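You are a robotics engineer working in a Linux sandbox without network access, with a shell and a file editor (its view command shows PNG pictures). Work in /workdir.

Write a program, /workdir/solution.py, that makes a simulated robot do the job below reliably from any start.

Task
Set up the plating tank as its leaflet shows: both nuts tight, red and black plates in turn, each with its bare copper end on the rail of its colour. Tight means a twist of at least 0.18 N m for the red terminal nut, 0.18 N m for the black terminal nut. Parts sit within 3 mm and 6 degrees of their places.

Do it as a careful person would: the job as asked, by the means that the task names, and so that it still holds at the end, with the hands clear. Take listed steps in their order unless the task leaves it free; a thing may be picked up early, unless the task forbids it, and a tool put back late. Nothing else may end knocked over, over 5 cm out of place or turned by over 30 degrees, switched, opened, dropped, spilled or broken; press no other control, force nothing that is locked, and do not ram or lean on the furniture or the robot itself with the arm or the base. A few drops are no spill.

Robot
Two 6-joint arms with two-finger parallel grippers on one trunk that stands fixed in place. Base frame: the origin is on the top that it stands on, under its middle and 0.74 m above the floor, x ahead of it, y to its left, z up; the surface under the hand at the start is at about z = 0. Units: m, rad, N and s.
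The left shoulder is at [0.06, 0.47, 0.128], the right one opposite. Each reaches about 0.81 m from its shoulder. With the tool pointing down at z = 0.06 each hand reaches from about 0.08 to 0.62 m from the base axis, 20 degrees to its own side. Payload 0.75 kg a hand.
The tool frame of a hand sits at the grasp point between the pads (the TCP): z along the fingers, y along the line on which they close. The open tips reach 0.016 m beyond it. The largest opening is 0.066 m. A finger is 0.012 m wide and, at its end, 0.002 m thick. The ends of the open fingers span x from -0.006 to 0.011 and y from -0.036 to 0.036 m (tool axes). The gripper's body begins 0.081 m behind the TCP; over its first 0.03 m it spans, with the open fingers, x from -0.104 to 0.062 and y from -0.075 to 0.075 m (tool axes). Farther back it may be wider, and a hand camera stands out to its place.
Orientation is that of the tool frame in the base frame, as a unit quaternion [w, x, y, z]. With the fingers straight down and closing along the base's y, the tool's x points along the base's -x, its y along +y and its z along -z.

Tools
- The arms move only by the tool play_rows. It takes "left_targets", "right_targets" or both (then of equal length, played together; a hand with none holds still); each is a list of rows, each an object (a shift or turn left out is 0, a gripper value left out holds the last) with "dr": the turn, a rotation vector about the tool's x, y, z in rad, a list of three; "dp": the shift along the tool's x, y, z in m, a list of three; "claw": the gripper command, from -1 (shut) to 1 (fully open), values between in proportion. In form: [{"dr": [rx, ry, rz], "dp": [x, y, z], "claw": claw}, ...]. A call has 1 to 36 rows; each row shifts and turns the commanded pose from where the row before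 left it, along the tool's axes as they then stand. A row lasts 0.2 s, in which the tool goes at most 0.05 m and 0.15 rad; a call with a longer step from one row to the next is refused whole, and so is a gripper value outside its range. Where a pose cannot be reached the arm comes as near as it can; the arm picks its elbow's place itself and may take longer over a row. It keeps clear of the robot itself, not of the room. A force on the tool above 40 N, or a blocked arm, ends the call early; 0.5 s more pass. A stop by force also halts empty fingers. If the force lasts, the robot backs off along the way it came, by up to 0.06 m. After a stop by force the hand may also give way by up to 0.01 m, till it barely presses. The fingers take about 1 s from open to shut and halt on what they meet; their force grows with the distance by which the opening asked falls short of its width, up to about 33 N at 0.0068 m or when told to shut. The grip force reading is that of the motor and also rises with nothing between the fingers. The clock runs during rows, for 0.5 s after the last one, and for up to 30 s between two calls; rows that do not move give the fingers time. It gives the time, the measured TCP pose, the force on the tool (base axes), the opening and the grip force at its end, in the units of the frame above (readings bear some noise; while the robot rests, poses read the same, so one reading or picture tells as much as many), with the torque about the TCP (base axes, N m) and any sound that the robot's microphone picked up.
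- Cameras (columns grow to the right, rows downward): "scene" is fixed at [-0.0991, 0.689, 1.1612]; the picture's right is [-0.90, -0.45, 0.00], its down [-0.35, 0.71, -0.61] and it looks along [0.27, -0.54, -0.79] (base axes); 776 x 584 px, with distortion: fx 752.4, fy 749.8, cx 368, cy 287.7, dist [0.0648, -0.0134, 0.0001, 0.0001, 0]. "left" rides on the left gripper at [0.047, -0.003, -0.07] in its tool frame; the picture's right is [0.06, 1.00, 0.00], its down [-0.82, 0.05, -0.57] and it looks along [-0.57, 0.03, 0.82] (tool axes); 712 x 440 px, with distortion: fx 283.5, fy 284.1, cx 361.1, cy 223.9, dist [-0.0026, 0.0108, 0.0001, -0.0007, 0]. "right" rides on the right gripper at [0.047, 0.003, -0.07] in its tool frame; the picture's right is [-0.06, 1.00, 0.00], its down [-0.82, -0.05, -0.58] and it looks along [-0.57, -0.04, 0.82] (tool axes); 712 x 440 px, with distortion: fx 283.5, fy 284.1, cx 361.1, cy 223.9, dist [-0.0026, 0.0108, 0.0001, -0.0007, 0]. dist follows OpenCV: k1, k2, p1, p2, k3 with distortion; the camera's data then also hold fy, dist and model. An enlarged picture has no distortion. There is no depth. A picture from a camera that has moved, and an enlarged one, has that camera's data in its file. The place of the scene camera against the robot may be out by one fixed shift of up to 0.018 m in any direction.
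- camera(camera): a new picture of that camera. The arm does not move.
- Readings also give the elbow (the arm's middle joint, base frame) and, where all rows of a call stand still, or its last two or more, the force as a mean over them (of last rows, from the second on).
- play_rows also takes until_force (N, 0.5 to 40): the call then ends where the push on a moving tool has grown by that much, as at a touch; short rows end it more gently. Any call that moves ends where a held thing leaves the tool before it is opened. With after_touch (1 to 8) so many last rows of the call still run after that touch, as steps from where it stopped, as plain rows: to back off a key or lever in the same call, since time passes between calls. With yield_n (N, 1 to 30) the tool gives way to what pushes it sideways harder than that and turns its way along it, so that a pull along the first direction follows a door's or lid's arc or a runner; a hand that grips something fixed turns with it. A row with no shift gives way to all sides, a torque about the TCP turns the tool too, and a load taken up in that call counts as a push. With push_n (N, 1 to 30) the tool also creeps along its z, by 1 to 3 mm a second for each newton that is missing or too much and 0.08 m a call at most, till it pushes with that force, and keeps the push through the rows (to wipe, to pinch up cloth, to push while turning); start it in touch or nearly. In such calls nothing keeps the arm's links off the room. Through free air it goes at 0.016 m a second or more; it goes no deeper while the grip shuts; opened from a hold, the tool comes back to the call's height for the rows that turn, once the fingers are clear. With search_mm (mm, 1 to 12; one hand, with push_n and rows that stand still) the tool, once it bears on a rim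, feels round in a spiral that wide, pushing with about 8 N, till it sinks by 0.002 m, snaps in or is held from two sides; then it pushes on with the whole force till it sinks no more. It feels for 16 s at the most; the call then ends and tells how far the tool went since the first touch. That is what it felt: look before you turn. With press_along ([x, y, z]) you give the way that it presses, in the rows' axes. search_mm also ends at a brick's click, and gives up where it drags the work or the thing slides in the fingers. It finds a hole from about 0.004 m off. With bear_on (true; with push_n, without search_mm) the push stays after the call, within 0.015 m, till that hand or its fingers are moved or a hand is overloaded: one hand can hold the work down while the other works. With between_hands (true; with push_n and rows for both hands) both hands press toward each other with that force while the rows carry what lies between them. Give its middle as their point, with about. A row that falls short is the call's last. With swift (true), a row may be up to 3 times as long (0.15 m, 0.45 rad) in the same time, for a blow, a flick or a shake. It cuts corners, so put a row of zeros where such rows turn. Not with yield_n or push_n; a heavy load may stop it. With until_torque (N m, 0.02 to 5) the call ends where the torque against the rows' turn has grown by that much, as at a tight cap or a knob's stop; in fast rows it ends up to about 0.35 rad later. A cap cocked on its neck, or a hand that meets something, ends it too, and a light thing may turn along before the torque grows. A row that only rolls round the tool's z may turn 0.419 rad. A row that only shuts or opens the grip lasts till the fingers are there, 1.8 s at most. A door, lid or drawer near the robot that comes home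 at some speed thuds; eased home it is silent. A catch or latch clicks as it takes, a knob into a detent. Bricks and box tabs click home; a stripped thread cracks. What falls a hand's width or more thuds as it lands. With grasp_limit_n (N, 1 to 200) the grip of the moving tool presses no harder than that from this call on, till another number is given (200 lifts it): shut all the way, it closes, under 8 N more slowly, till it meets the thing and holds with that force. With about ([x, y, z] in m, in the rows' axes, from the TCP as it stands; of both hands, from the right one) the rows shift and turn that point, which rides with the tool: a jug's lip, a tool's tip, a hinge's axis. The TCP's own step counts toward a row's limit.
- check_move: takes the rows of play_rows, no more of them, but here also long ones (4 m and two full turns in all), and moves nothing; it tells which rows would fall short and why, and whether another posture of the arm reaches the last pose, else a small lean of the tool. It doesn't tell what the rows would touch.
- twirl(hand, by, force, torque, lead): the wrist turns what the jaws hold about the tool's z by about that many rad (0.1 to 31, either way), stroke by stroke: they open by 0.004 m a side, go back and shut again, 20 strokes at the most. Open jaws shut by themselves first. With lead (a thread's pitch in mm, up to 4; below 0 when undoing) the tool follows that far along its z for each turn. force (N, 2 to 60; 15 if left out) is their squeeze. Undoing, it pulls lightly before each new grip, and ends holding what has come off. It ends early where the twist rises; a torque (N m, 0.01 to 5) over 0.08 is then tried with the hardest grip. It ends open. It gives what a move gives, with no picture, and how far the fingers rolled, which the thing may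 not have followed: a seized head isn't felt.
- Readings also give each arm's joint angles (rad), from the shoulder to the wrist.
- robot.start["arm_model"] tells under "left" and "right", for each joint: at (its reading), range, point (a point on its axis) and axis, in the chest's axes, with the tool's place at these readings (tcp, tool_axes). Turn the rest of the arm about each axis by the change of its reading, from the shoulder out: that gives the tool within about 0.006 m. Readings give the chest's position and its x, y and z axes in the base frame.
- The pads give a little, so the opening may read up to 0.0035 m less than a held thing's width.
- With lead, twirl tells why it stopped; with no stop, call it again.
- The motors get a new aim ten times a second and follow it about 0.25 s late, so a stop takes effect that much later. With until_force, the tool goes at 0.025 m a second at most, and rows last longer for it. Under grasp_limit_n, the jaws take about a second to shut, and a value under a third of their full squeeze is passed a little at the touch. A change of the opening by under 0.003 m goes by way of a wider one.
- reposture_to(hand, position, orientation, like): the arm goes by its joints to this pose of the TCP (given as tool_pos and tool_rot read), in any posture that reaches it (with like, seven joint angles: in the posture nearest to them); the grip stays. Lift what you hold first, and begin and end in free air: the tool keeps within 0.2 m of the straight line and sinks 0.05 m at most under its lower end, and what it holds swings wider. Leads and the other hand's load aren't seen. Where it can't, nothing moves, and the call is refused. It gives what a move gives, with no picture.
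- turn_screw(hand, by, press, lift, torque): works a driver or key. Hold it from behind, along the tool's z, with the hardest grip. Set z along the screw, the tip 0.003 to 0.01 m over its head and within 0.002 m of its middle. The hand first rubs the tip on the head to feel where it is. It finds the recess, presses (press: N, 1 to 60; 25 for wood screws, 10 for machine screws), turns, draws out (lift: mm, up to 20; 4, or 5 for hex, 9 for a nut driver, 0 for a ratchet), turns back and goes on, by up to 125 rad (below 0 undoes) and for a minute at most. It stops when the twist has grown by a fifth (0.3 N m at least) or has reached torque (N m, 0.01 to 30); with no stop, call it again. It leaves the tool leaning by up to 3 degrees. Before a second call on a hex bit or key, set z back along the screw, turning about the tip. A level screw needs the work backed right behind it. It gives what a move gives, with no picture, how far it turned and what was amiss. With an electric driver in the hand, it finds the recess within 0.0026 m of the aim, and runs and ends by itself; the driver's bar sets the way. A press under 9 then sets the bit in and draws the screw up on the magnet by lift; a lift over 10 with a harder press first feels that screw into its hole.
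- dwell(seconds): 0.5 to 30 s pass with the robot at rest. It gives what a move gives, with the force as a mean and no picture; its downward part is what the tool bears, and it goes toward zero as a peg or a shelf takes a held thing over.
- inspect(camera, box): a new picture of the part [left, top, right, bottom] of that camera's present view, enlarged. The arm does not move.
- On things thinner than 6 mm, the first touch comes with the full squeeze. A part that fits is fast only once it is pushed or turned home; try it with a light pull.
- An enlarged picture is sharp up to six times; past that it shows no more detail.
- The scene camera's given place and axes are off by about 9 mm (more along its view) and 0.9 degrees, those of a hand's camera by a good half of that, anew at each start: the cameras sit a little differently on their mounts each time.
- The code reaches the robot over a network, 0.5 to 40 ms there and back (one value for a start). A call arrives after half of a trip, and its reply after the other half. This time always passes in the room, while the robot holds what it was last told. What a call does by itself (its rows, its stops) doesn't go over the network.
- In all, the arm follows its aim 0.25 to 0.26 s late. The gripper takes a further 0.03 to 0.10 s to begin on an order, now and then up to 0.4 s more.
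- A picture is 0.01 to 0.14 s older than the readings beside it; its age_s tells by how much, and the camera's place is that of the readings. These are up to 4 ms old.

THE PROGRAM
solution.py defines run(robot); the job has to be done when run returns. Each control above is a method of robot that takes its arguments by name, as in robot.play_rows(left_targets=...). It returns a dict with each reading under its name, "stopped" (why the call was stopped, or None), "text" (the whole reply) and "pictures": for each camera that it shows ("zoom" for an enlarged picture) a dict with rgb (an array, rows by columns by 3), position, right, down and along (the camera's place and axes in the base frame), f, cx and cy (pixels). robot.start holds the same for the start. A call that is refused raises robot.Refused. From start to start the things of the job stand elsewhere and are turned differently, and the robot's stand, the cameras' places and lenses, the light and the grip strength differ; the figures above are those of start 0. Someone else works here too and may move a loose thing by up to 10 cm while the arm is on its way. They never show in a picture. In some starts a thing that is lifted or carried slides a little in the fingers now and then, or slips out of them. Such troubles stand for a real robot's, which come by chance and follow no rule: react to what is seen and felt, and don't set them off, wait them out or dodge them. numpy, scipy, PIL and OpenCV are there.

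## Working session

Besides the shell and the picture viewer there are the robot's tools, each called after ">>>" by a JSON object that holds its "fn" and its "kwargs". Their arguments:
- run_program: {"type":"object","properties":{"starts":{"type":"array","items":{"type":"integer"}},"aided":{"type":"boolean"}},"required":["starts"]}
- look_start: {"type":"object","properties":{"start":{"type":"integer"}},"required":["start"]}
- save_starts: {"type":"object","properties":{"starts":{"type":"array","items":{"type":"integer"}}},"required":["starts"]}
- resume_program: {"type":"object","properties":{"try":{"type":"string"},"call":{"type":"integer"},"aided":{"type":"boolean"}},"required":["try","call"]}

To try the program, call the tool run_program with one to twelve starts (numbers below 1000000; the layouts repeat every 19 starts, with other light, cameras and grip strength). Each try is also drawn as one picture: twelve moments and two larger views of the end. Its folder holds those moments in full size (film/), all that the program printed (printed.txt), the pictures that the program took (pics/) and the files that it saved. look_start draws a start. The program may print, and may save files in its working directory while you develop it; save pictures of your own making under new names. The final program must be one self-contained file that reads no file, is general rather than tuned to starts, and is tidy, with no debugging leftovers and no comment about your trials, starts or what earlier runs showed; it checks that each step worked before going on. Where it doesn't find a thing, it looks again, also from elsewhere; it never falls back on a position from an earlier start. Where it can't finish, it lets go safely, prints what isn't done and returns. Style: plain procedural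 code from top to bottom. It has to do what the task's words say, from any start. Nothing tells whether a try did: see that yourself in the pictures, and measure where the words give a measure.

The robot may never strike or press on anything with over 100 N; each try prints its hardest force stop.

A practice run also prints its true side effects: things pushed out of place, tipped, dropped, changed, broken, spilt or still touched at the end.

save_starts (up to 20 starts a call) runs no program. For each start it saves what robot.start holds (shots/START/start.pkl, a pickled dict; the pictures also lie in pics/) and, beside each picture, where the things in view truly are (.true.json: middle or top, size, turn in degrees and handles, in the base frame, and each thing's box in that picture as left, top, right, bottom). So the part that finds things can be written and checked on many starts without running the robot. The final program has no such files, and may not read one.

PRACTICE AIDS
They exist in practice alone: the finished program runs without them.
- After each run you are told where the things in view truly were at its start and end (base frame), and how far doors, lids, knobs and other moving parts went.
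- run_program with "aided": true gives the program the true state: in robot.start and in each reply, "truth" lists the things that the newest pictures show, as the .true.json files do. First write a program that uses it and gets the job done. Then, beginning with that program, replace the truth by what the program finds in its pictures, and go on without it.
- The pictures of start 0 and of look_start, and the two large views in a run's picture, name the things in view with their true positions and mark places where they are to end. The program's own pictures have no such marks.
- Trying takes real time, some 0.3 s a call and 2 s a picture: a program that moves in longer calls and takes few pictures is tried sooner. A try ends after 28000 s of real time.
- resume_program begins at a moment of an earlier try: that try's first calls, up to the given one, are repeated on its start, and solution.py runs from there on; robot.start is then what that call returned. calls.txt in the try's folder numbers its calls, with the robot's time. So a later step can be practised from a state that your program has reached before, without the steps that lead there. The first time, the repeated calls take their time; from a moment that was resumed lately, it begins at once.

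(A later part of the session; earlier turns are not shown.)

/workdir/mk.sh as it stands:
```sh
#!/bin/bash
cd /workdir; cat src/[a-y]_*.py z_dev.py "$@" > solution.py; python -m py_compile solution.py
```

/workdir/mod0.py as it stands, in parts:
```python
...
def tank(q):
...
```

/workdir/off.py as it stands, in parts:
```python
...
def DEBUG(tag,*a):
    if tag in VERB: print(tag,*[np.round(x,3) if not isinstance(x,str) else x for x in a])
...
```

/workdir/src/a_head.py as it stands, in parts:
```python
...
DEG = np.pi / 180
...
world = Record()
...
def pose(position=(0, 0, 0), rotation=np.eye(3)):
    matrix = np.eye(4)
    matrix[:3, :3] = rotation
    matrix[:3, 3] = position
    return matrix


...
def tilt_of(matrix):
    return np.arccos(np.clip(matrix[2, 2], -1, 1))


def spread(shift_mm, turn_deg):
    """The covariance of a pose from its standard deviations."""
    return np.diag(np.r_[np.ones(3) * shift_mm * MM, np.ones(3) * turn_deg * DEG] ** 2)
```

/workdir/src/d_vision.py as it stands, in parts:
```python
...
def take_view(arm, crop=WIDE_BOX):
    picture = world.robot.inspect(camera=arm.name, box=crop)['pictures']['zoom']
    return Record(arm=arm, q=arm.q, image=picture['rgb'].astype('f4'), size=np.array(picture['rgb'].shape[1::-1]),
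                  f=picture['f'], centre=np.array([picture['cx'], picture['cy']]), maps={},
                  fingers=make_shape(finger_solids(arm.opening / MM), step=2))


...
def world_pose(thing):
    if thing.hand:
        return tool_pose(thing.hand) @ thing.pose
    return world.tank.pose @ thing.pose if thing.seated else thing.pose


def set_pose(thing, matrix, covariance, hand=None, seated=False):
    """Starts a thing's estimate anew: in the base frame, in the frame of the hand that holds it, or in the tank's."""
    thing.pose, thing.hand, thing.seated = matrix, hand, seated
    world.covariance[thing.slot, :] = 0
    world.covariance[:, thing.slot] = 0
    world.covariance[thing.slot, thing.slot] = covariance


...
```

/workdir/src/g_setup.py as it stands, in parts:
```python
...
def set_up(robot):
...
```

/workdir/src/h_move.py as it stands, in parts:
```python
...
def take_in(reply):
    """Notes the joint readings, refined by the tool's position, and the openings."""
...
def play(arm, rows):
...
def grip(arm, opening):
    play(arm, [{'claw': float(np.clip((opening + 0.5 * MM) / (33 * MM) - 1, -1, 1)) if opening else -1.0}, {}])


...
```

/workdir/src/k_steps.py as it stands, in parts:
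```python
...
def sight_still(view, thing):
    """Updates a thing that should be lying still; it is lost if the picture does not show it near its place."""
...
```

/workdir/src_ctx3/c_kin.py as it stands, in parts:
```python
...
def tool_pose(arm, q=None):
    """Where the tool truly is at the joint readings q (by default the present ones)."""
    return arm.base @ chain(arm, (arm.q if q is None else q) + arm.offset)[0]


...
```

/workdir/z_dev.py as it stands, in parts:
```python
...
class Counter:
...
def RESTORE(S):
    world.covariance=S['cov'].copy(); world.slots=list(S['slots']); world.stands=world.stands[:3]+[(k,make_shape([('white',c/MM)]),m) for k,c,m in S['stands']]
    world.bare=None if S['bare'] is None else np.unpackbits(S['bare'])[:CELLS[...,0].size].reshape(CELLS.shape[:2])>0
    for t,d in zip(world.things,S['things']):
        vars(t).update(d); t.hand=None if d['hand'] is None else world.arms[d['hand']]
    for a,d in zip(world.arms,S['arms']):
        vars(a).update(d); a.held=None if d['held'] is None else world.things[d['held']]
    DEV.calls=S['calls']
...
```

```bash
cd /workdir && grep -v -E '^(follow|track|cand|found|view|settle)' runs/017_start5/debug.txt | cut -c1-420 | sed -n 1,200p
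```

```text
missing
===== sparger call 38 t 114.6 cpu 21.57
plan sparger left 8 90 1.14 direct
sight sparger 0 0.85 0.92 1.59 [-0.3  0.6 -1.   6.3  0.3  1.7] [2. 2. 1. 6. 6. 6.]
sight sparger 0 0.86 0.93 0.74 [ 0.2 -0.  -0.5  2.7 -1.6  1.1] [1. 1. 1. 5. 5. 5.]
sight sparger 0 0.82 0.86 0.28 [ 0.1 -0.1 -0.1  1.7 -1.  -1.1] [1. 1. 1. 5. 5. 5.]
lower 25.46 [-0.  -0.9  0.9]
lower 21.82 [-0.4 -0.2  0.4]
lower 18.18 [ 0.9  0.6 -0.2]
lower 14.55 [-0.1  0.2 -0.1]
lower 10.91 [ 0.5 -0.7  0.1]
lower 7.27 [-0.5  0.5  0.4]
lower 3.64 [ 0.1  0.1 -0.5]
lower 0.0 [-0.1 -0.1 -0.2]
gripped sparger 12.6 14.0 [-0.  -0.4  0.6 -0.   2.3  3. ]
sight sparger 0 0.94 0.95 0.79 [-0.2  0.   0.4 -4.   5.7 -1.7] [ 1.  5.  2. 37. 12. 36.]
slid [ 0.5  0.1 -1.2  4.2 -5.8 -1. ]
sight sparger 0 0.81 0.67 1.0 [-0.   0.1 -0.7  4.   1.8  0.3] [ 1.  2.  1. 12.  5. 12.]
slid [ 0.2  0.1 -0.9  5.3 -2.3 -0.8]
sight tank 0 0.97 1.37 0.73 [-0.2  0.   0.9  2.2  2.9 -1. ] [1. 1. 1. 5. 5. 5.]
sight sparger 0 0.9 0.66 2.26 [ 0.1  0.1  1.  -1.2 -3.3  1.3] [ 1.  2.  1. 11.  4. 11.]
slid [ 0.4  0.1 -1.4  3.3 -3.4 -2.6]
sight tank 0 0.95 1.21 0.54 [0.1 0.  0.2 1.7 1.3 1.5] [1. 1. 1. 4. 4. 4.]
line_up sparger 83.0 0.58
lower 83.05 [-0.1  0.1 -0. ]
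lower 79.09 [-0.3 -0.2 -0.3]
lower 75.14 [-0.2 -0.3  1.6]
lower 71.18 [-0.1  0.2 -1.2]
lower 67.23 [ 0.3 -0.2 -0.1]
lower 63.27 [ 0.1 -0.1  0.8]
lower 59.32 [-0.1  0.1  0.5]
lower 55.36 [0.4 0.  0.1]
lower 51.41 [ 0.5 -0.1 -0.5]
lower 47.45 [0.2 0.3 0.3]
lower 43.5 [ 0.1 -0.   2.1]
lower 39.55 [ 0.1 -0.  -0.5]
lower 35.59 [-0.3  0.4  0. ]
lower 31.64 [ 0.4  0.2 -0.5]
lower 27.68 [ 0.3  0.5 -0.2]
lower 23.73 [ 0.3 -0.1 -0.4]
lower 19.77 [0.1 0.1 1. ]
lower 15.82 [ 0.1 -0.3 -0.2]
lower 11.86 [-0.5  0.8  0.3]
lower 7.91 [-0.1  0.5 -0.2]
lower 3.95 [-0.1  0.3 -1.1]
lower 0.0 [ 0.8 -0.8  2.6]
lower 0 [ 0.6 -0.2  1.1]
lower 0 [ 0.6 -0.2  1.1]
left sparger -2.92 [-0.3 -0.3 -3.2  1.1  2.1  0.2]
sight tank 0 0.96 1.4 0.46 [-0.1 -0.   0.3  1.6  0.5  0.1] [1. 1. 1. 3. 3. 3.]
sight sparger 0 0.78 0.84 0.19 [ 0.4  0.2  0.2  1.6 -3.1 -0.6] [ 1.  1.  1. 27. 27. 27.]
sight sparger 1 0.76 0.82 1.65 [  2.5   0.3   0.7   2.9 -20.7   1.7] [ 2.  2.  2. 32. 32. 32.]
sight sparger 2 0.76 0.82 0.39 [  2.5   0.2   0.7   3.  -21.    1.7] [ 5.  5.  5. 59. 59. 59.]
placed sparger 3.12 0.16 [-0.  -0.2 -3.1  2.6 -0.9 -0.4]
TROUBLE the sparger is 3 mm and 0 degrees off its place
===== sparger call 95 t 200.6 cpu 23.14
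plan sparger left 8 270 0.12 direct
sight sparger 0 0.76 0.84 22.45 [ 0.9 -0.9  5.6  2.8 -3.6 -0.7] [1. 1. 1. 7. 7. 7.]
sight sparger 1 0.77 0.85 7.32 [ 0.7 -0.9  6.2  1.8 -1.1 -0.6] [ 2.  2.  2. 19. 19. 19.]
sight sparger 2 0.77 0.85 1.59 [ 0.7 -0.9  6.4  1.6 -0.3 -0.5] [ 5.  5.  5. 53. 53. 53.]
sight sparger 0 0.72 0.79 1.54 [-0.1 -0.2  1.   0.7  1.8  0.5] [1. 1. 1. 6. 5. 5.]
sight sparger 1 0.73 0.8 0.38 [-0.1 -0.2  1.3  2.   3.   0.5] [ 2.  2.  2. 18. 18. 18.]
sight sparger 2 0.73 0.79 0.07 [-0.1 -0.2  1.3  2.1  3.2  0.5] [ 5.  5.  5. 53. 53. 53.]
sight sparger 0 0.69 0.74 0.36 [-0.1 -0.  -0.4 -0.8  1.  -0.1] [1. 1. 1. 5. 5. 5.]
sight sparger 1 0.69 0.74 0.04 [-0.1 -0.  -0.4 -1.1  1.2 -0. ] [ 2.  2.  2. 18. 18. 18.]
sight sparger 2 0.69 0.74 0.01 [-0.1 -0.  -0.5 -0.5  0.4 -0. ] [ 5.  5.  5. 53. 53. 53.]
lower 25.46 [-0.7  0.1 -0.9]
lower 21.82 [-0.4 -0.1 -0.6]
lower 18.18 [0.8 0.1 1.2]
lower 14.55 [ 0.4  0.1 -0. ]
lower 10.91 [0.5 0.3 0.3]
lower 7.27 [ 0.5 -0.1 -0.3]
lower 3.64 [ 0.1  0.3 -0. ]
lower 0.0 [ 0.1 -0.  -0.1]
gripped sparger 13.0 14.0 [-0.6  0.3  0.3 -0.2 -3.4  1.3]
sight sparger 0 0.69 0.53 3.92 [ 0.8 -0.1 -2.2 -4.5 -9.4 -0.8] [ 1.  5.  2. 37. 12. 36.]
sight sparger 1 0.79 0.56 4.82 [ -0.3  -0.1  -6.1 -11.2   7.3  -0.1] [ 4. 11.  4. 78. 32. 78.]
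sight sparger 2 0.77 0.55 1.38 [ -0.2  -0.1  -6.5 -12.5   4.7  -0.2] [  8.  30.   8. 213.  70. 212.]
slid [-0.1  0.   2.1  7.6  7.6  0.4]
sight sparger 0 0.72 0.53 4.13 [ 0.1  0.  -1.5 -6.  -3.6 -0.1] [ 1.  2.  1. 12.  5. 12.]
sight sparger 1 0.89 0.63 1.47 [-1.5  0.1 -3.3 -1.5 21.   1.3] [ 3. 10.  3. 70. 30. 70.]
slid [ -0.4  -0.5   3.5 -12.    8.9  -3.8]
sight tank 0 0.98 1.39 14.24 [-0.2  0.4 -2.8 -8.5  1.8 -0.9] [1. 1. 1. 4. 4. 4.]
sight sparger 0 0.88 0.62 2.07 [ 0.5 -0.   0.8 -1.1 -5.9 -0.2] [ 1.  2.  1. 13.  6. 13.]
slid [-0.3 -0.3  3.3 -6.8  9.4 -2.4]
sight tank 0 0.96 1.16 6.12 [ 0.2 -0.2 -1.6  0.   1.3  0.6] [1. 1. 1. 4. 4. 4.]
line_up sparger 83.0 0.77
lower 83.05 [-0.1  0.1 -0.2]
lower 79.09 [0.2 0.5 0.8]
lower 75.14 [ 0.1 -0.4 -0. ]
lower 71.18 [-0.1 -0.2 -0.3]
lower 67.23 [ 0.  -0.4  0.7]
lower 63.27 [-0.1  0.5 -1.1]
lower 59.32 [-0.   0.1  0.4]
lower 55.36 [0.  0.1 1.1]
lower 51.41 [0.3 0.  0.7]
lower 47.45 [-0.2 -0.1 -1.6]
lower 43.5 [-0.4  0.3 -0.8]
lower 39.55 [ 0.3 -0.7  0.3]
lower 35.59 [-0.4  0.4 -0.8]
lower 31.64 [0.5 0.4 0.8]
lower 27.68 [ 0.1  0.2 -0.1]
lower 23.73 [0.1 0.  0.4]
lower 19.77 [ 0.3 -0.2 -0.1]
lower 15.82 [ 0.2 -0.   0.8]
lower 11.86 [-0.1 -0.2 -0.3]
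lower 7.91 [-0.3  0.2  0.2]
lower 3.95 [-0.2  0.5 -0.1]
lower 0.0 [0.3 0.5 3.5]
lower 0 [0.5 0.4 3.2]
lower 0 [0.6 0.2 3.2]
left sparger -0.82 [-1.4  0.5 -1.4  6.   7.3  1.5]
sight tank 0 0.98 1.32 1.42 [-0.  -0.3 -0.4 -2.1  0.  -0.8] [1. 1. 1. 3. 3. 3.]
sight sparger 0 0.72 0.79 10.12 [  1.2  -1.    3.5   2.5 -10.3  -3.5] [ 1.  1.  1. 27. 27. 27.]
sight sparger 1 0.71 0.78 3.16 [ 1.2 -1.   3.8  0.4 -9.2 -3.5] [ 2.  2.  2. 32. 32. 32.]
sight sparger 2 0.71 0.78 0.68 [ 1.1 -1.   3.9 -0.2 -8.6 -3.4] [ 5.  5.  5. 59. 59. 59.]
placed sparger 1.25 0.53 [-0.5 -0.2  1.1  8.6 -2.7 -1.9]
===== red rail call 157 t 262.6 cpu 26.55
plan red rail left 8 180 3.22 direct
sight red rail 0 0.96 0.63 2.41 [  0.2  -0.5  -0.5 -28.    1.9  -0.9] [ 2.  2.  2. 19. 10.  8.]
sight red rail 0 0.93 0.54 0.4 [ 0.3  0.1 -0.2 -0.5  1.3  1. ] [ 1.  1.  1. 15.  7.  5.]
sight red rail 0 0.86 0.46 1.24 [ 0.4 -0.1  0.1 -1.2  0.6  2.3] [ 0.  0.  1. 12.  6.  4.]
lower 16.71 [-0.3  1.1 -0. ]
lower 13.36 [-0.1 -0.1 -0.3]
lower 10.02 [ 0.5 -0.8  0.4]
lower 6.68 [-0.5  1.   0.7]
lower 3.34 [-0.4  0.3  0.4]
lower 0.0 [ 0.3  0.6 -0.3]
gripped red rail 13.8 13.6 [-1.4  0.2  0.4 -0.2 -5.6 -2.1]
sight red rail 0 0.81 0.41 1.17 [ -0.   -0.2  -1.4  -5.3 -21.8  -1.4] [ 2.  1.  2. 11. 37. 11.]
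slid [  1.5  -0.1   0.6   4.9 -16.    1.9]
sight red rail 0 0.78 0.35 0.31 [ 0.1  0.1 -0.3 -0.6 -1.9 -0.8] [ 1.  0.  1.  8. 12.  4.]
sight red rail 1 0.8 0.36 0.1 [ 0.1  0.1 -0.6 -3.3 -4.6 -1.2] [ 2.  1.  2. 29. 70. 28.]
sight red rail 2 0.8 0.36 0.02 [ 0.1  0.1 -0.6 -4.3 -5.  -1.3] [  5.   2.   6.  64. 211.  63.]
slid [  1.4  -0.1   0.8   5.3 -17.9   2.6]
sight tank 0 0.99 0.64 0.77 [-0.2  0.5 -0.2  1.6  0.9  1.7] [1. 1. 1. 4. 4. 4.]
sight red rail 0 0.77 0.34 0.09 [ 0.   0.  -0.1 -1.4 -1.1  0. ] [ 1.  0.  1.  7. 11.  3.]
sight red rail 1 0.76 0.33 0.08 [ 0.  -0.  -0.2 -7.3 -2.3 -0. ] [ 2.  1.  2. 29. 70. 28.]
sight red rail 2 0.77 0.34 0.03 [ 0.  -0.  -0.3 -9.9 -2.4 -0. ] [  5.   2.   6.  64. 211.  63.]
slid [  1.4  -0.1   0.9   6.5 -18.9   2.8]
sight tank 0 1.0 0.57 0.72 [-0.2  0.3 -0.1 -0.1  0.6  0.9] [1. 0. 0. 3. 3. 3.]
line_up red rail 18.5 0.56
lower 18.75 [-0.3  0.   0.7]
lower 15.0 [ 0.1 -0.4 -0. ]
lower 11.25 [ 0.3  0.5 -0.1]
lower 7.5 [ 0.2 -0.2 -0.2]
lower 3.75 [0.2 0.  1.2]
lower 0.0 [0.3 0.  4.9]
lower 0 [ 0.3 -0.1  4.9]
lower 0 [ 0.3 -0.1  4.9]
left red rail 0.86 [ 0.2  0.5  0.9 -2.6 -1.9  1.3]
sight tank 0 0.97 0.74 1.46 [ 0.1 -0.5  0.  -0.9 -0.8 -0.3] [0. 0. 0. 3. 3. 3.]
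sight red rail 0 0.84 0.37 0.25 [ 0.  -0.4 -0.3 -5.3  4.5 -0.2] [ 1.  1.  1. 27. 27. 27.]
placed red rail 0.76 0.47 [   -0.2    -0.1     0.7     3.9    12.2 -3140.5]
===== black rail call 194 t 308.4 cpu 28.2
plan black rail left 0 180 2.67 direct
sight black rail 0 0.85 0.45 0.74 [ -0.2  -0.2  -0.6 -11.2   3.9  -0.9] [ 2.  2.  1. 18. 11.  7.]
sight black rail 0 0.76 0.39 0.28 [-0.3  0.1  0.1  0.8  1.4  0.8] [ 1.  1.  1. 13.  8.  5.]
sight black rail 1 0.75 0.38 0.13 [-0.5  0.1  0.5  1.6  3.7  0.9] [ 2.  2.  2. 22. 19. 18.]
sight black rail 2 0.77 0.39 0.11 [ -0.3  -0.    0.2 -17.1   2.4   0.9] [ 5.  5.  5. 54. 53. 53.]
sight black rail 0 0.73 0.36 1.94 [-0.4  0.4  0.2  0.5  1.6  0.6] [ 0.  0.  1. 10.  6.  4.]
sight black rail 1 0.72 0.35 0.4 [-0.8  0.4  0.8  2.1  4.6  0.6] [ 2.  2.  2. 20. 18. 18.]
sight black rail 2 0.73 0.35 0.09 [-0.8  0.5  1.   3.8  5.8  0.6] [ 5.  5.  5. 54. 53. 53.]
lower 11.51 [-1.2  1.2  0.2]
lower 7.67 [-1.5 -1.  -0.5]
lower 3.84 [ 1.4 -0.1  0.9]
lower 0.0 [ 1.1  0.9 -0.2]
gripped black rail 13.7 13.6 [-0.7  0.7  0.3 -2.9 -0.4 -3.1]
sight black rail 0 0.68 0.3 0.29 [ 0.3 -0.1 -0.   3.5  2.4 -1.5] [ 2.  1.  2. 11. 37. 11.]
sight black rail 1 0.68 0.3 0.12 [ 0.3 -0.1 -0.   7.5  2.6 -1.6] [ 3.  1.  3. 30. 78. 30.]
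sight black rail 2 0.69 0.31 0.04 [ 0.3 -0.1 -0.   8.7  2.6 -1.6] [  6.   2.   6.  64. 213.  64.]
slid [ 0.4 -0.1 -0.2 -3.3  2.8  1.4]
sight black rail 0 0.65 0.29 0.18 [-0.2 -0.   0.   0.4 -1.   0.1] [ 1.  0.  1.  8. 12.  4.]
sight black rail 1 0.66 0.29 0.05 [-0.4 -0.   0.2  0.8 -0.5  0.2] [ 2.  1.  2. 29. 70. 28.]
sight black rail 2 0.67 0.3 0.01 [-0.4 -0.   0.2  1.2 -0.4  0.2] [  5.   2.   6.  64. 211.  63.]
slid [ 0.6 -0.1 -0.3 -3.7  1.9  1.3]
sight tank 0 1.0 0.27 0.73 [-0.3  0.4  0.7  0.6  1.3  0. ] [1. 1. 1. 4. 4. 4.]
sight black rail 0 0.64 0.29 0.1 [-0.1 -0.   0.1  0.6  0.4  0.4] [ 1.  0.  1.  7. 11.  3.]
sight black rail 1 0.62 0.28 0.04 [-0.1  0.   0.2  5.7  1.7  0.3] [ 2.  1.  2. 29. 70. 28.]
sight black rail 2 0.62 0.28 0.03 [-0.4  0.1  0.4  8.3  1.8  0.2] [  5.   2.   6.  64. 211.  63.]
slid [ 0.7 -0.2 -0.4 -4.3  2.3  1. ]
sight tank 0 0.99 0.24 0.2 [ 0.1 -0.1 -0.1  0.7 -0.2  0.1] [1. 0. 1. 3. 3. 3.]
line_up black rail 18.5 0.33
lower 18.75 [-1.3  1.  -0.3]
lower 15.0 [-0.4 -0.  -0.1]
lower 11.25 [-0.2 -0.2  0.3]
lower 7.5 [-0.4  0.1 -0.1]
lower 3.75 [-0.3 -0.3  1.8]
lower 0.0 [-0.3 -0.2  5.5]
lower 0 [-0.3 -0.2  5.5]
lower 0 [-0.3 -0.2  5.4]
left black rail 1.45 [-0.6  0.6  1.4 -4.2 -3.4 -0.7]
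sight tank 0 0.95 0.47 0.69 [ 0.2 -0.1 -0.1 -0.8 -0.9 -1.2] [1. 0. 0. 3. 3. 3.]
sight black rail 0 0.66 0.26 0.35 [ 0.3 -0.  -0.3  7.6  8.7  0.7] [ 1.  1.  1. 27. 27. 27.]
sight black rail 1 0.67 0.27 0.19 [ 0.3  0.  -0.3 10.   8.  -0. ] [ 2.  2.  2. 32. 32. 32.]
sight black rail 2 0.67 0.27 0.1 [ 0.3  0.1 -0.3 15.3  8.9 -0.2] [ 5.  5.  5. 59. 59. 59.]
placed black rail 1.31 0.35 [    0.3    -0.6     1.2     8.     -5.2 -3141.6]
===== red nut call 234 t 354.2 cpu 32.6
plan red nut left 0 75 0.22 direct
sight red nut 0 1.0 0.1 1.05 [-1.3  0.1 -1.1 -5.5  1.4 -7.6] [ 2.  2.  3. 40. 40. 48.]
```

```bash
cd /workdir && grep -v -E '^(follow|track|cand|found|view|settle|lower|sight|slid)' runs/017_start5/debug.txt | cut -c1-900 | sed -n '/red nut call/,$p'; grep -h -A0 "air sparger" runs/01[3-7]*/*.txt 2>/dev/null | head -3; ls runs/017_start5 runs/017_start5/film; ls runs
```

```text
===== red nut call 234 t 354.2 cpu 32.6
plan red nut left 0 75 0.22 direct
gripped red nut 24.8 25.6 [ 0.2  0.1 -0.6  0.7  0.8 -0.7]
line_up red nut 13.5 1.17
line_up red nut 13.5 0.61
left red nut 5.62 [-0.  -0.3  5.6 -3.3  9.2 -3.2]
===== red nut on stud call 267 t 398.9 cpu 36.2
twirl t: 460.9
left_tool_pos: [0.0659, 0.1075, 0.122]
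left_tool_rot: [0.002, 0.733, -0.68, 0.02]
left_wrist_force: [-0.7, 1.1, 2.2]
left_mean force: [-0.73, 0.56, 2.71]
left_torque: [0.0, 0.08, 0.03]
left_gripper_width: 0.066
left_finger_force: 0.0
left_joint angles: [1.569, 0.051, 0.0, 1.871, -0.03, 1.19, -3.06]
left_elbow: [0.0616, 0.3936, 0.4258]
right_tool_pos: [0.3503, -0.4718, 0.3749]
right_tool_rot: [0.143, 0.003, 0.99, -0.002]
right_wrist_force: [-0.5, -0.4, -0.7]
right_mean force: [0.14, 0.03, -0.14]
right_torque: [0.02, 0.0, 0.01]
right_gripper_width: 0.0657
right_finger_force: 0.0
right_joint angles: [-0.003, -0.307, 0.0, 1.412, -0.003, 1.752, 0.0]
right_elbow: [0.0268, -0.4704, 0.4299]
chest position: [0.0001, 0.0002, 0.1279]
chest axes: [[1.0, 0.0, 0.0], [0.0, 1.0, 0.0], [0.0, 0.0, 1.0]]
fingers rolled: 4.067
strokes: 5
STOP twirl 270 t: 499.0
left_tool_pos: [0.0643, 0.1076, 0.1213]
left_tool_rot: [-0.005, 0.727, -0.686, 0.022]
left_wrist_force: [1.8, -0.7, -0.7]
left_torque: [-0.11, -0.04, -0.06]
left_gripper_width: 0.0655
left_finger_force: 0.0
left_joint angles: [1.58, 0.056, 0.0, 1.868, -0.04, 1.196, -3.061]
left_elbow: [0.05
twirl t: 499.0
left_tool_pos: [0.0643, 0.1076, 0.1213]
left_tool_rot: [-0.005, 0.727, -0.686, 0.022]
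left_wrist_force: [1.8, -0.7, -0.7]
left_torque: [-0.11, -0.04, -0.06]
left_gripper_width: 0.0655
left_finger_force: 0.0
left_joint angles: [1.58, 0.056, 0.0, 1.868, -0.04, 1.196, -3.061]
left_elbow: [0.0588, 0.3915, 0.4246]
right_tool_pos: [0.3503, -0.4718, 0.3749]
right_tool_rot: [0.143, 0.003, 0.99, -0.002]
right_wrist_force: [-0.6, -0.1, -0.1]
right_torque: [0.04, -0.03, 0.02]
right_gripper_width: 0.0657
right_finger_force: 0.0
right_joint angles: [-0.003, -0.307, 0.0, 1.412, -0.003, 1.752, 0.0]
right_elbow: [0.0268, -0.4704, 0.4299]
chest position: [0.0001, 0.0002, 0.1279]
chest axes: [[1.0, 0.0, 0.0], [0.0, 1.0, 0.0], [0.0, 0.0, 1.0]]
stopped: the force on the tool changed by as much as was asked; the commanded pose is now the measured one
fingers rolled: 0.0
strokes: 0
STOP twirl 271 t: 546.0
left_tool_pos: [0.0805, 0.1078, 0.1198]
left_tool_rot: [-0.006, 0.844, -0.536, 0.029]
left_wrist_force: [3.7, 1.5, 3.8]
left_mean force: [2.46, 0.71, 4.22]
left_torque: [0.04, -0.22, 0.1]
left_gripper_width: 0.036
left_finger_force: 13.5
left_joint angles: [1.546, 0.058, 0.0, 1.869, -0.061,
twirl t: 546.0
left_tool_pos: [0.0805, 0.1078, 0.1198]
left_tool_rot: [-0.006, 0.844, -0.536, 0.029]
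left_wrist_force: [3.7, 1.5, 3.8]
left_mean force: [2.46, 0.71, 4.22]
left_torque: [0.04, -0.22, 0.1]
left_gripper_width: 0.036
left_finger_force: 13.5
left_joint angles: [1.546, 0.058, 0.0, 1.869, -0.061, 1.192, -2.707]
left_elbow: [0.0623, 0.3929, 0.4241]
right_tool_pos: [0.3503, -0.4718, 0.3749]
right_tool_rot: [0.143, 0.003, 0.99, -0.002]
right_wrist_force: [-0.3, 0.0, 0.8]
right_mean force: [-0.13, 0.01, -0.03]
right_torque: [0.02, 0.04, 0.0]
right_gripper_width: 0.0657
right_finger_force: 0.2
right_joint angles: [-0.003, -0.307, 0.0, 1.412, -0.003, 1.752, 0.0]
right_elbow: [0.0268, -0.4704, 0.4299]
chest position: [0.0001, 0.0002, 0.1279]
chest axes: [[1.0, 0.0, 0.0], [0.0, 1.0, 0.0], [0.0, 0.0, 1.0]]
fingers rolled: 0.0
strokes: 0
stopped: the grip shut on nothing
placed red nut 6.16 1.05 [ -1.    1.    6.   -8.6  16.9 956. ]
===== black nut call 275 t 549.5 cpu 37.55
plan black nut left 0 210 0.37 direct
gripped black nut 24.0 25.6 [ 1.   0.   0.8  2.1  3.3 -1.1]
line_up black nut 13.5 0.62
left black nut -0.84 [ 0.7  0.3 -0.7 -3.4 -6.1  1.7]
===== black nut on stud call 316 t 603.6 cpu 39.36
STOP twirl 318 t: 669.1
left_tool_pos: [0.0931, 0.2107, 0.1112]
left_tool_rot: [0.001, 0.798, -0.603, -0.006]
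left_wrist_force: [0.4, 1.8, 1.2]
left_mean force: [0.18, 2.47, 1.11]
left_torque: [-0.01, 0.06, -0.27]
left_gripper_width: 0.0508
left_finger_force: 12.8
left_joint angles: [1.436, -0.23, 0.0, 2.224, 0.01
twirl t: 669.1
left_tool_pos: [0.0931, 0.2107, 0.1112]
left_tool_rot: [0.001, 0.798, -0.603, -0.006]
left_wrist_force: [0.4, 1.8, 1.2]
left_mean force: [0.18, 2.47, 1.11]
left_torque: [-0.01, 0.06, -0.27]
left_gripper_width: 0.0508
left_finger_force: 12.8
left_joint angles: [1.436, -0.23, 0.0, 2.224, 0.01, 1.155, -3.005]
left_elbow: [0.0607, 0.4804, 0.4328]
right_tool_pos: [0.3503, -0.4718, 0.3749]
right_tool_rot: [0.143, 0.003, 0.99, -0.002]
right_wrist_force: [0.2, -0.2, 0.1]
right_mean force: [0.03, 0.03, -0.06]
right_torque: [0.0, 0.01, 0.01]
right_gripper_width: 0.0657
right_finger_force: 0.1
right_joint angles: [-0.003, -0.307, 0.0, 1.412, -0.003, 1.752, 0.0]
right_elbow: [0.0268, -0.4704, 0.4299]
chest position: [0.0001, 0.0002, 0.1279]
chest axes: [[1.0, 0.0, 0.0], [0.0, 1.0, 0.0], [0.0, 0.0, 1.0]]
fingers rolled: 4.503
strokes: 3
stopped: the grip shut on nothing
STOP twirl 319 t: 671.1
left_tool_pos: [0.0931, 0.2107, 0.1112]
left_tool_rot: [0.001, 0.798, -0.603, -0.006]
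left_wrist_force: [0.2, 5.8, 1.5]
left_mean force: [-0.04, 5.94, 0.68]
left_torque: [-0.11, 0.1, -0.21]
left_gripper_width: 0.0508
left_finger_force: 12.4
left_joint angles: [1.436, -0.23, 0.0, 2.224, 0.01
twirl t: 671.1
left_tool_pos: [0.0931, 0.2107, 0.1112]
left_tool_rot: [0.001, 0.798, -0.603, -0.006]
left_wrist_force: [0.2, 5.8, 1.5]
left_mean force: [-0.04, 5.94, 0.68]
left_torque: [-0.11, 0.1, -0.21]
left_gripper_width: 0.0508
left_finger_force: 12.4
left_joint angles: [1.436, -0.23, 0.0, 2.224, 0.01, 1.155, -3.005]
left_elbow: [0.0607, 0.4804, 0.4328]
right_tool_pos: [0.3503, -0.4718, 0.3749]
right_tool_rot: [0.143, 0.003, 0.99, -0.002]
right_wrist_force: [-0.5, -0.2, 0.6]
right_mean force: [-0.05, -0.12, 0.21]
right_torque: [0.02, -0.02, -0.06]
right_gripper_width: 0.0657
right_finger_force: 0.2
right_joint angles: [-0.003, -0.307, 0.0, 1.412, -0.003, 1.752, 0.0]
right_elbow: [0.0268, -0.4704, 0.4299]
chest position: [0.0001, 0.0002, 0.1279]
chest axes: [[1.0, 0.0, 0.0], [0.0, 1.0, 0.0], [0.0, 0.0, 1.0]]
fingers rolled: 0.0
strokes: 0
stopped: the jaws are shut, and hold nothing
STOP twirl 320 t: 673.1
left_tool_pos: [0.0931, 0.2107, 0.1112]
left_tool_rot: [0.0, 0.798, -0.603, -0.007]
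left_wrist_force: [0.3, 5.0, 1.3]
left_mean force: [-0.16, 5.71, 0.99]
left_torque: [-0.04, 0.1, -0.26]
left_gripper_width: 0.0508
left_finger_force: 12.8
left_joint angles: [1.436, -0.23, 0.0, 2.224, 0.01, 
twirl t: 673.1
left_tool_pos: [0.0931, 0.2107, 0.1112]
left_tool_rot: [0.0, 0.798, -0.603, -0.007]
left_wrist_force: [0.3, 5.0, 1.3]
left_mean force: [-0.16, 5.71, 0.99]
left_torque: [-0.04, 0.1, -0.26]
left_gripper_width: 0.0508
left_finger_force: 12.8
left_joint angles: [1.436, -0.23, 0.0, 2.224, 0.01, 1.155, -3.005]
left_elbow: [0.0607, 0.4804, 0.4328]
right_tool_pos: [0.3503, -0.4718, 0.3749]
right_tool_rot: [0.143, 0.003, 0.99, -0.002]
right_wrist_force: [-0.3, 0.0, -0.3]
right_mean force: [0.04, 0.02, -0.08]
right_torque: [-0.02, 0.0, -0.01]
right_gripper_width: 0.0657
right_finger_force: 0.1
right_joint angles: [-0.003, -0.307, 0.0, 1.412, -0.003, 1.752, 0.0]
right_elbow: [0.0268, -0.4704, 0.4299]
chest position: [0.0001, 0.0002, 0.1279]
chest axes: [[1.0, 0.0, 0.0], [0.0, 1.0, 0.0], [0.0, 0.0, 1.0]]
fingers rolled: 0.0
strokes: 0
stopped: the jaws are shut, and hold nothing
TROUBLE a pose is out of the left arm's reach
runs/017_start5:
calls.txt
debug.txt
film
film.png
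pics
printed.txt
solution.py
st

runs/017_start5/film:
00_0s.png
01_29s.png
02_49s.png
03_79s.png
04_115s.png
05_150s.png
06_189s.png
07_226s.png
08_287s.png
09_363s.png
10_499s.png
11_680s.png
002_start1
003_start10
004_start5
005_start5
006_start5
007_start11
008_start11
008_start30
009_start11
009_start5
010_start0
010_start1
010_start2
010_start3
010_start4
010_start5
010_start6
010_start7
010_start8
010_start9
011_start10
011_start11
011_start12
011_start13
011_start14
011_start15
011_start16
011_start17
011_start18
012_start3
012_start6
013_start0
013_start1
013_start5
014_start0
014_start7
015_start0
015_start7
016_start7
017_start0
017_start1
017_start5
```

View /workdir/runs/017_start5/film.png

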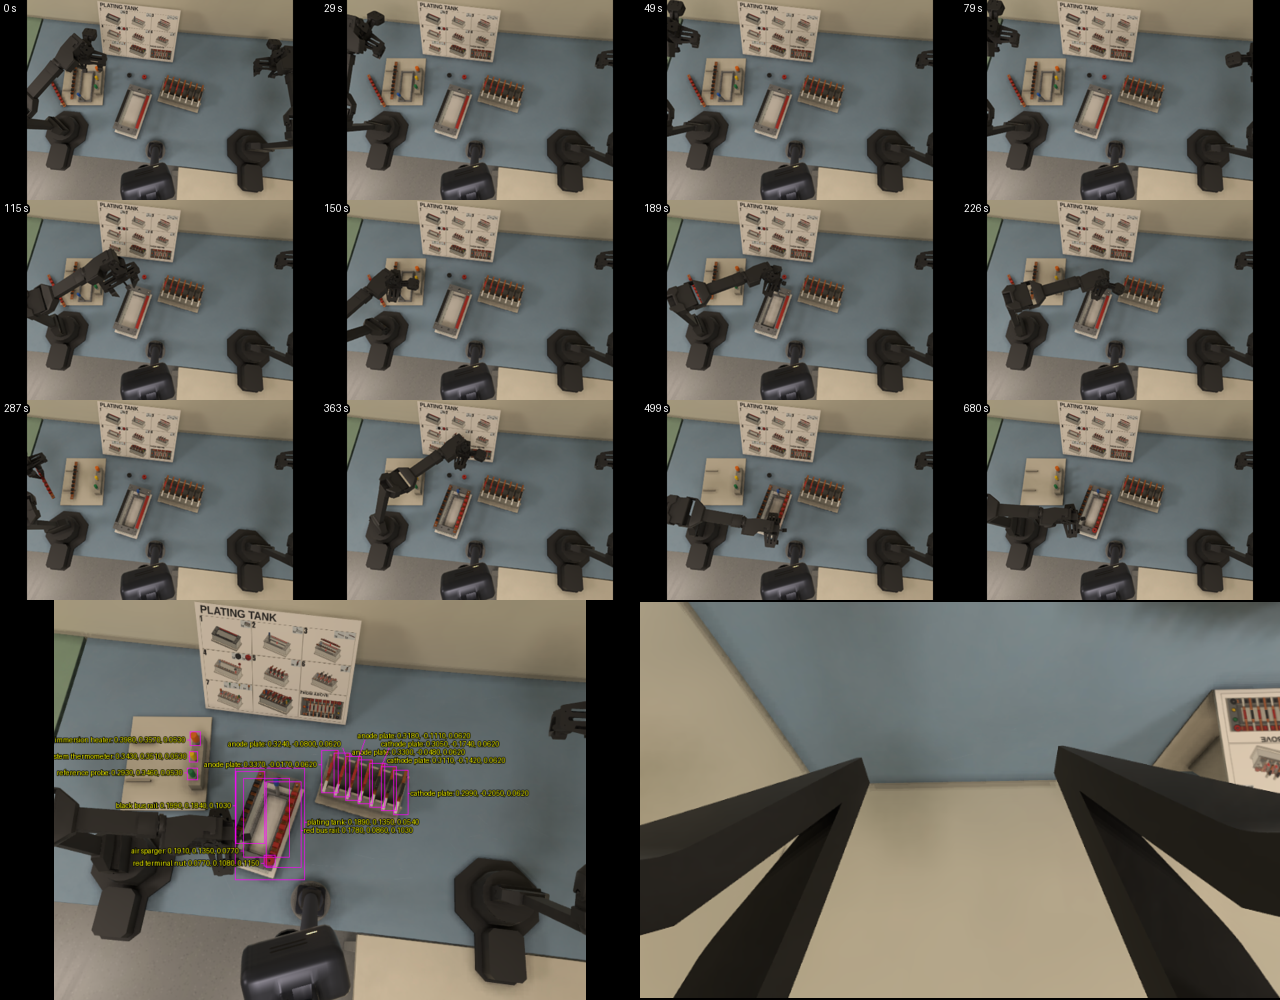

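```bash
cd /workdir && export OMP_NUM_THREADS=1 OPENBLAS_NUM_THREADS=1; grep -E '^(view|=====|lower|slid|follow)' runs/017_start5/debug.txt | cut -c1-200 | sed -n '/red nut call/,$p' | grep -v ^follow; tail -22 runs/017_start5/calls.txt | cut -c1-200
```

```text
===== red nut call 234 t 354.2 cpu 32.6
view 40 left call 237 [408.  103.9 164.8]
view 41 left call 239 [405.6 103.3  66.7]
view 42 left call 241 [406.3 104.2  36.2]
lower 10.16 [ 1.  -0.7  3.1]
lower 6.78 [-0.1  0.3 -0.2]
lower 3.39 [-0.6  0.6 -2.3]
lower 0.0 [-0.  -0.3  0.1]
view 43 left call 251 [405.3 102.9 176.2]
slid [-0.2  0.   0.3 -0.9  6.8  0. ]
view 44 left call 254 [ 73.6 106.2 175. ]
slid [-0.1  0.1  0.2 -1.6  9.3 -0. ]
view 45 left call 256 [ 74.2 107.  158. ]
slid [-0.1  0.1  0.1 -2.1 11.  -0. ]
view 46 left call 260 [ 74.3 108.1 138.2]
slid [  0.2   0.   -0.4 -12.3  20.6  -0. ]
view 47 left call 262 [ 75.1 107.2 138.1]
slid [  0.2   0.   -0.4 -12.8  19.7  -0.3]
lower 14.0 [-0.2  0.3  0.3]
lower 10.5 [0.1 0.2 0.1]
lower 7.0 [0.1 0.2 3.6]
lower 3.5 [0.2 0.2 6.1]
===== red nut on stud call 267 t 398.9 cpu 36.2
view 48 left call 268 [ 75.3 108.  130.1]
view 49 left call 274 [ 76.9 106.3 160.5]
===== black nut call 275 t 549.5 cpu 37.55
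view 50 left call 282 [410.1 189.9 167.7]
view 51 left call 284 [407.5 190.4  65. ]
view 52 left call 286 [409.5 191.7  36.3]
lower 9.84 [-0.2 -0.7  0.1]
lower 6.56 [ 0.1 -0.3 -0.1]
lower 3.28 [ 0.5 -0.5 -0.6]
lower 0.0 [-1.2 -0.  -0.7]
view 53 left call 298 [406.3 190.3 175. ]
slid [ -0.8   0.   -1.5  -0.6 -13.4   0. ]
view 54 left call 300 [ 96.8 205.8 173.8]
slid [ -0.8   0.   -1.6  -1.1 -16.2  -0. ]
view 55 left call 302 [ 95.2 206.4 153.8]
slid [ 0.1  0.  -2.7 -6.9  2.9 -0.1]
view 56 left call 308 [ 96.3 205.4 135.4]
slid [-0.1 -0.  -2.6 -7.6  0.4 -0.1]
lower 14.0 [ 0.1 -0.4  1.1]
lower 10.5 [-0.2  0.1  0.6]
lower 7.0 [-0.   0.3  3.9]
lower 3.5 [0. 0. 5.]
lower 0.0 [ 0.7 -0.1  3.5]
lower 0 [ 0.7 -0.1  3.2]
lower 0 [ 0.7 -0.1  3.2]
===== black nut on stud call 316 t 603.6 cpu 39.36
view 57 left call 317 [ 96.8 205.8 120.6]
301 593.0 s play_rows
302 593.1 s inspect
303 594.6 s play_rows
304 595.3 s play_rows
305 596.1 s play_rows
306 596.8 s play_rows
307 597.5 s play_rows
308 597.5 s inspect
309 598.4 s play_rows
310 599.1 s play_rows
311 600.0 s play_rows
312 600.7 s play_rows
313 601.4 s play_rows
314 602.1 s play_rows
315 602.9 s play_rows
316 603.6 s play_rows
317 603.6 s inspect
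318 669.1 s twirl
319 671.1 s twirl
320 673.1 s twirl
321 678.9 s play_rows
322 679.8 s play_rows
```

```bash
cd /workdir && export OMP_NUM_THREADS=1 OPENBLAS_NUM_THREADS=1; python sv.py runs/017_start5 42 47 48 49 56 57 c2
```

```text
(no output)
```

View /workdir/v/a.png

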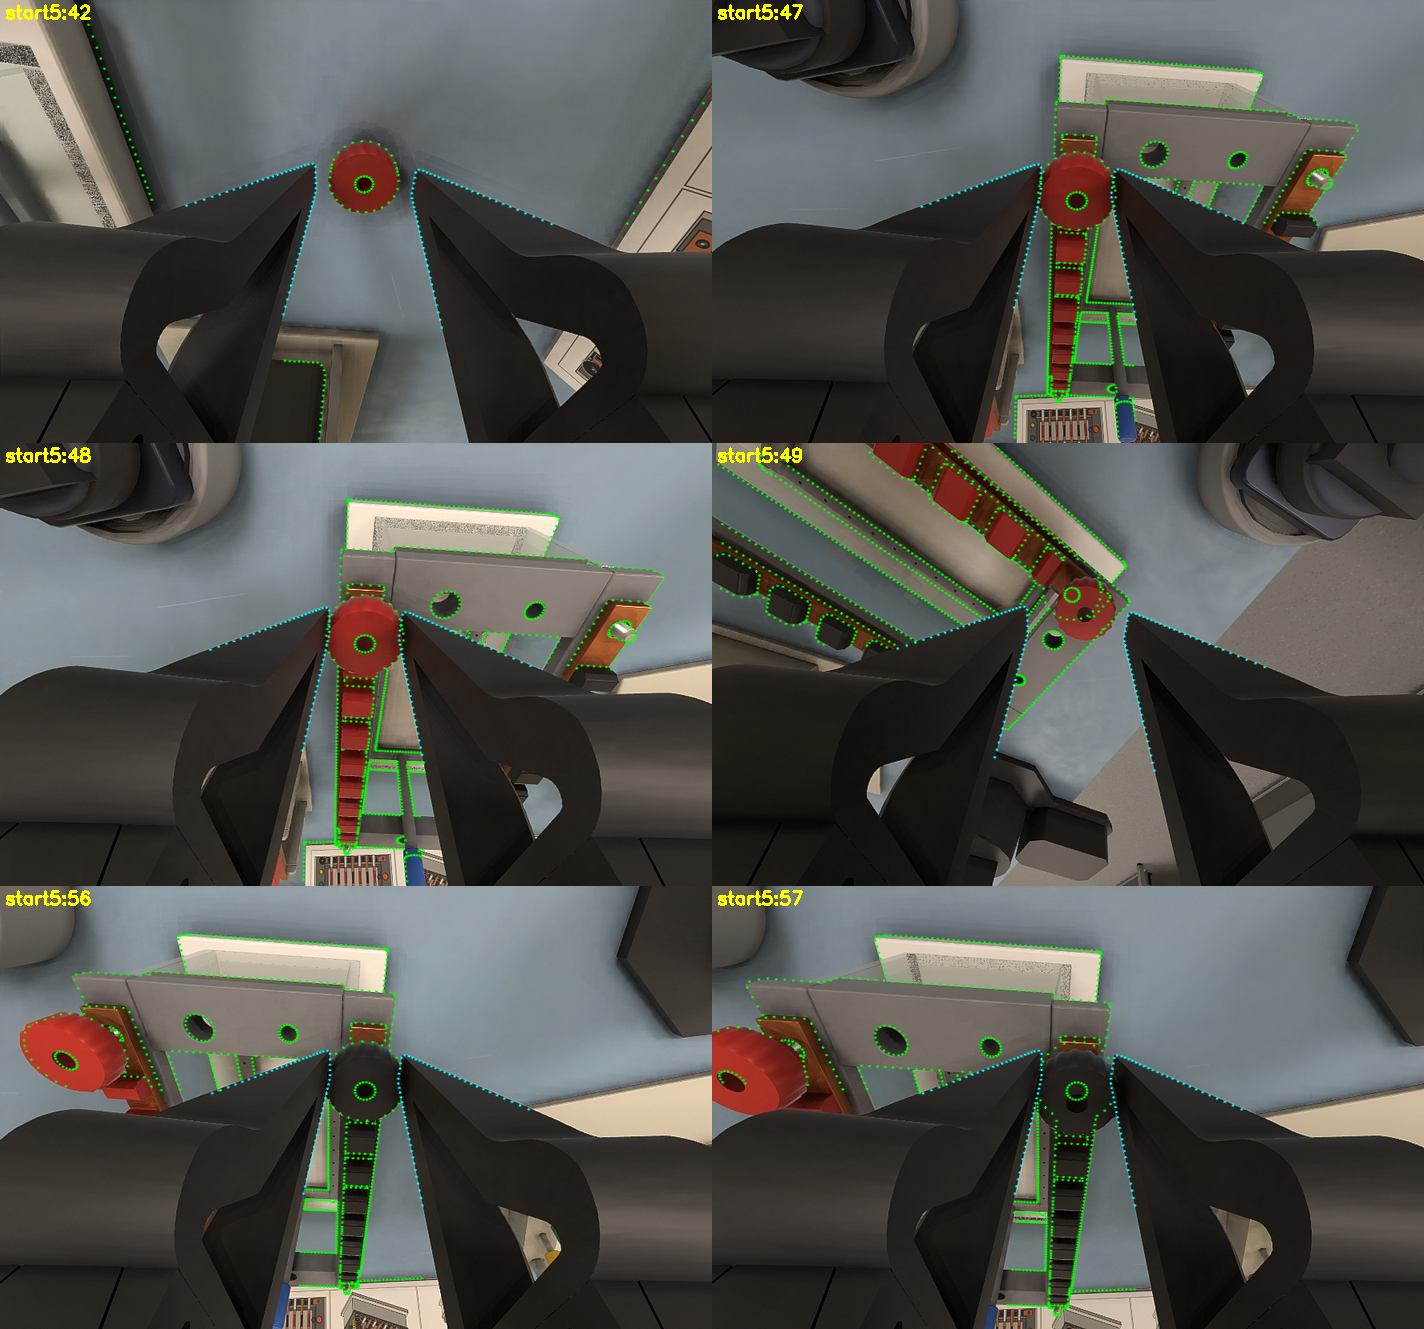

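```bash
cd /workdir && cat z_e9.py; cat off.py | head -40; cat > z_res.py <<'E'
def resume(robot,run,call):
    c=Counter(robot); c.start=pickle.load(open('/workdir/shots/0/start.pkl','rb')); set_up(c)
    RESTORE(pickle.load(open(f'/workdir/runs/{run}/st/c{call}.pkl','rb')))
    return {t.name:t for t in world.things}
E
cat > z_e10.py <<'E'
def rd(arm,tag):
    r=DEV.last; n=arm.name
    DEBUG(tag,'t',r['t'],'q5',arm.q[5],'tool',(inv(world.tank.pose)@tool_pose(arm))[:3,3]*1000,'F',np.array(r[n+'_wrist_force']),'Tz',r[n+'_torque'][2]*1000,'w',arm.opening*1000,'gf',r[n+'_finger_force'],str(r.get('stopped')),str(r.get('sound','')))
def run(robot):
    by=resume(robot,'017_start5',267)
    arm=world.arms[0]; nut=by['red nut']; take_in(robot.start); DEV.last=robot.start
    rd(arm,'start')
    s=-arm.side
    def roll(to,step=0.3,dz=0,**k):
        n=int(abs(to-arm.aim[5])/step)+1; d=(to-arm.aim[5])*s/n
        r=world.robot.play_rows(**{arm.name+'_targets':[{'dr':[0,0,d],'dp':[0,0,dz*d/2/np.pi]}]*n+[{}]},**k); take_in(r)
        arm.aim=arm.aim.copy(); arm.aim[5]=to
        return r
    play(arm,[{'dp':[0,0,0.002]}])
    rd(arm,'pre')
    for stroke in range(9):
        for to in np.arange(arm.aim[5]-1.0,-2.85,-1.0):
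            roll(to,dz=0.001); rd(arm,'turn')
        take_view(arm)
        grip(arm,0.034); rd(arm,'open')
        roll(1.3); rd(arm,'back')
        v=take_view(arm)
        if stroke==0:
            there=world_pose(nut); arm.held=None; set_pose(nut,inv(world.tank.pose)@there,spread(1,1.5),seated=True)
        try:
            sight_still(v,world.tank); sight_still(v,nut)
            DEBUG('nut',nut.pose[:3,3]*1000,tilt_of(nut.pose)/DEG)
        except Trouble as e:
            DEBUG('TROUBLE',str(e)); return
        grip(arm,0); rd(arm,'shut')
E
./mk.sh z_res.py z_e10.py
```

```text
def run(robot):
    set_up(Counter(robot)); D=[]
    def go(arm,q,tag,extra=0):
        play(arm,rows_to(arm,q)+[{}]*extra); D.append((arm.name,tag,DEV.t,arm.aim.copy(),arm.q.copy(),DEV.last[arm.name+'_wrist_force']))
    for arm in world.arms:
        park(world.arms[arm.side>0]); leave(arm)
        for k,(r,lean,yaw) in enumerate([(.25,0,180),(.35,0,90),(.44,0,180),(.50,0,-100),(.517,0,180),(.67,45,180)][arm.side<0::1+(arm.side<0)]):
            h=-arm.side*(60 if r>.4 else 30)*DEG
            def tool(dr=0,dz=0,dt=0): return pose(arm.shoulder*[1,1,0]+rot_z(h)@[r+dr,dt,.175+dz],rot_z(h)@rot_y(-lean*DEG)@pointing(yaw*DEG))
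            if nominal_joints(arm,tool(.0,.02)) is None: print('skip',k); continue
            go(arm,nominal_joints(arm,tool(0,.02)),(k,'go'),2)
            for z in [*range(16,-17,-4),*range(-12,21,4),*range(16,-1,-4)]: go(arm,nominal_joints(arm,tool(0,z*MM)),(k,'z'))
            for x in [*range(2,9,2),*range(6,-9,-2),*range(-6,1,2)]: go(arm,nominal_joints(arm,tool(x*MM,0,x*MM)),(k,'r'))
            for _ in range(4): go(arm,arm.aim,(k,'w'),3)
            pickle.dump(D,open('fr.pkl','wb'))
# offline harness
import pickle,sys,time,glob,numpy as np
np.set_printoptions(precision=4, suppress=True, linewidth=200)
VERB=set()
def DEBUG(tag,*a):
    if tag in VERB: print(tag,*[np.round(x,3) if not isinstance(x,str) else x for x in a])
for f in sorted(glob.glob('/workdir/src/[a-y]_*.py')): exec(compile(open(f).read(),f,'exec'))
from dev import truth
from scipy.spatial.transform import Rotation as Rot
TN={'tank':'plating tank','sparger':'air sparger','red rail':'red bus rail','black rail':'black bus rail','red nut':'red terminal nut','black nut':'black terminal nut','heater':'immersion heater','probe':'reference probe','thermometer':'stem thermometer'}
MID={'tank':[0,0,-.0415],'sparger':[0,0,.061],'rail':[0,0,.0065],'nut':[0,0,.0085],'probe':[0,0,.045],'plate':[0,0,-.0208]}
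def truths(s):
    import re
    return TR[s%19]
def middle(t): return apply(world_pose(t),MID[t.kind])
def terr(t,T):
    n=TN.get(t.name) or ('anode plate' if 'red' in t.name else 'cathode plate')
    c=[np.array(x['centre']) for x in T if x['name']==n]
    if t.pose is None: return 'MISSING'
    if not c: return 'notruth'
    e=min((middle(t)-x for x in c),key=norm)*1000
    return '%d,%d,%d'%tuple(e.round())
def mkview(arm,q,opening,im,f,c): return Record(arm=arm,q=q,image=im.astype('f4'),size=np.array(im.shape[1::-1]),f=f,centre=np.array(c),maps={},fingers=make_shape(finger_solids(opening/MM),step=2))
def load_new(d):
    D=pickle.load(open(d+'/data.pkl','rb')); set_up(Record(start=D['start']))
    return [mkview(world.arms[v[0]=='right'],*v[1:]) for v in D['views']]
def load_survey(s):
    D=pickle.load(open(f'/workdir/survey/{s}.pkl','rb'))
    L=pickle.load(open(glob.glob(f'/workdir/runs/01[01]_start{s}/log.pkl')[0],'rb'))
    set_up(Record(start=L[0][2])); V=[]
    for h,tag,p,r in D:
        arm=world.arms[h=='right']; arm.opening=r[h+'_gripper_width']; axes=np.array([p['right'],p['down'],p['along']]).T; V.append(mkview(arm,nominal_joints(arm,pose(p['position'],cv2.Rodrigues(cv2.Rodrigues(axes)[0])[0])@inv(arm.eye)),arm.opening,p['rgb'],p['f'],(p['cx'],p['cy'])))
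    return V
def overlay(view,things=None,z=1):
    im=np.ascontiguousarray(view.image[:,:,::-1].astype('u1')); im=cv2.resize(im,None,fx=z,fy=z,interpolation=cv2.INTER_CUBIC)
    for t in [None]+[t for t in (things or world.things) if t.pose is not None and (t.hand is None or t.hand is view.arm)]:
        sh=view.fingers if t is None else t.shape; M=expect(view,t)[0]; i=outline(view,sh,M,scenery(view,t) if t else [])[0]
        for u in pixels(view,apply(M,sh.points[i])): cv2.circle(im,(int((u[0]+.5)*z*16-8),int((u[1]+.5)*z*16-8)),10,(0,255,0) if t else (255,255,0),-1,cv2.LINE_AA,4)
    return im
def sheet(ims,out='v/a.png',cols=3):
```

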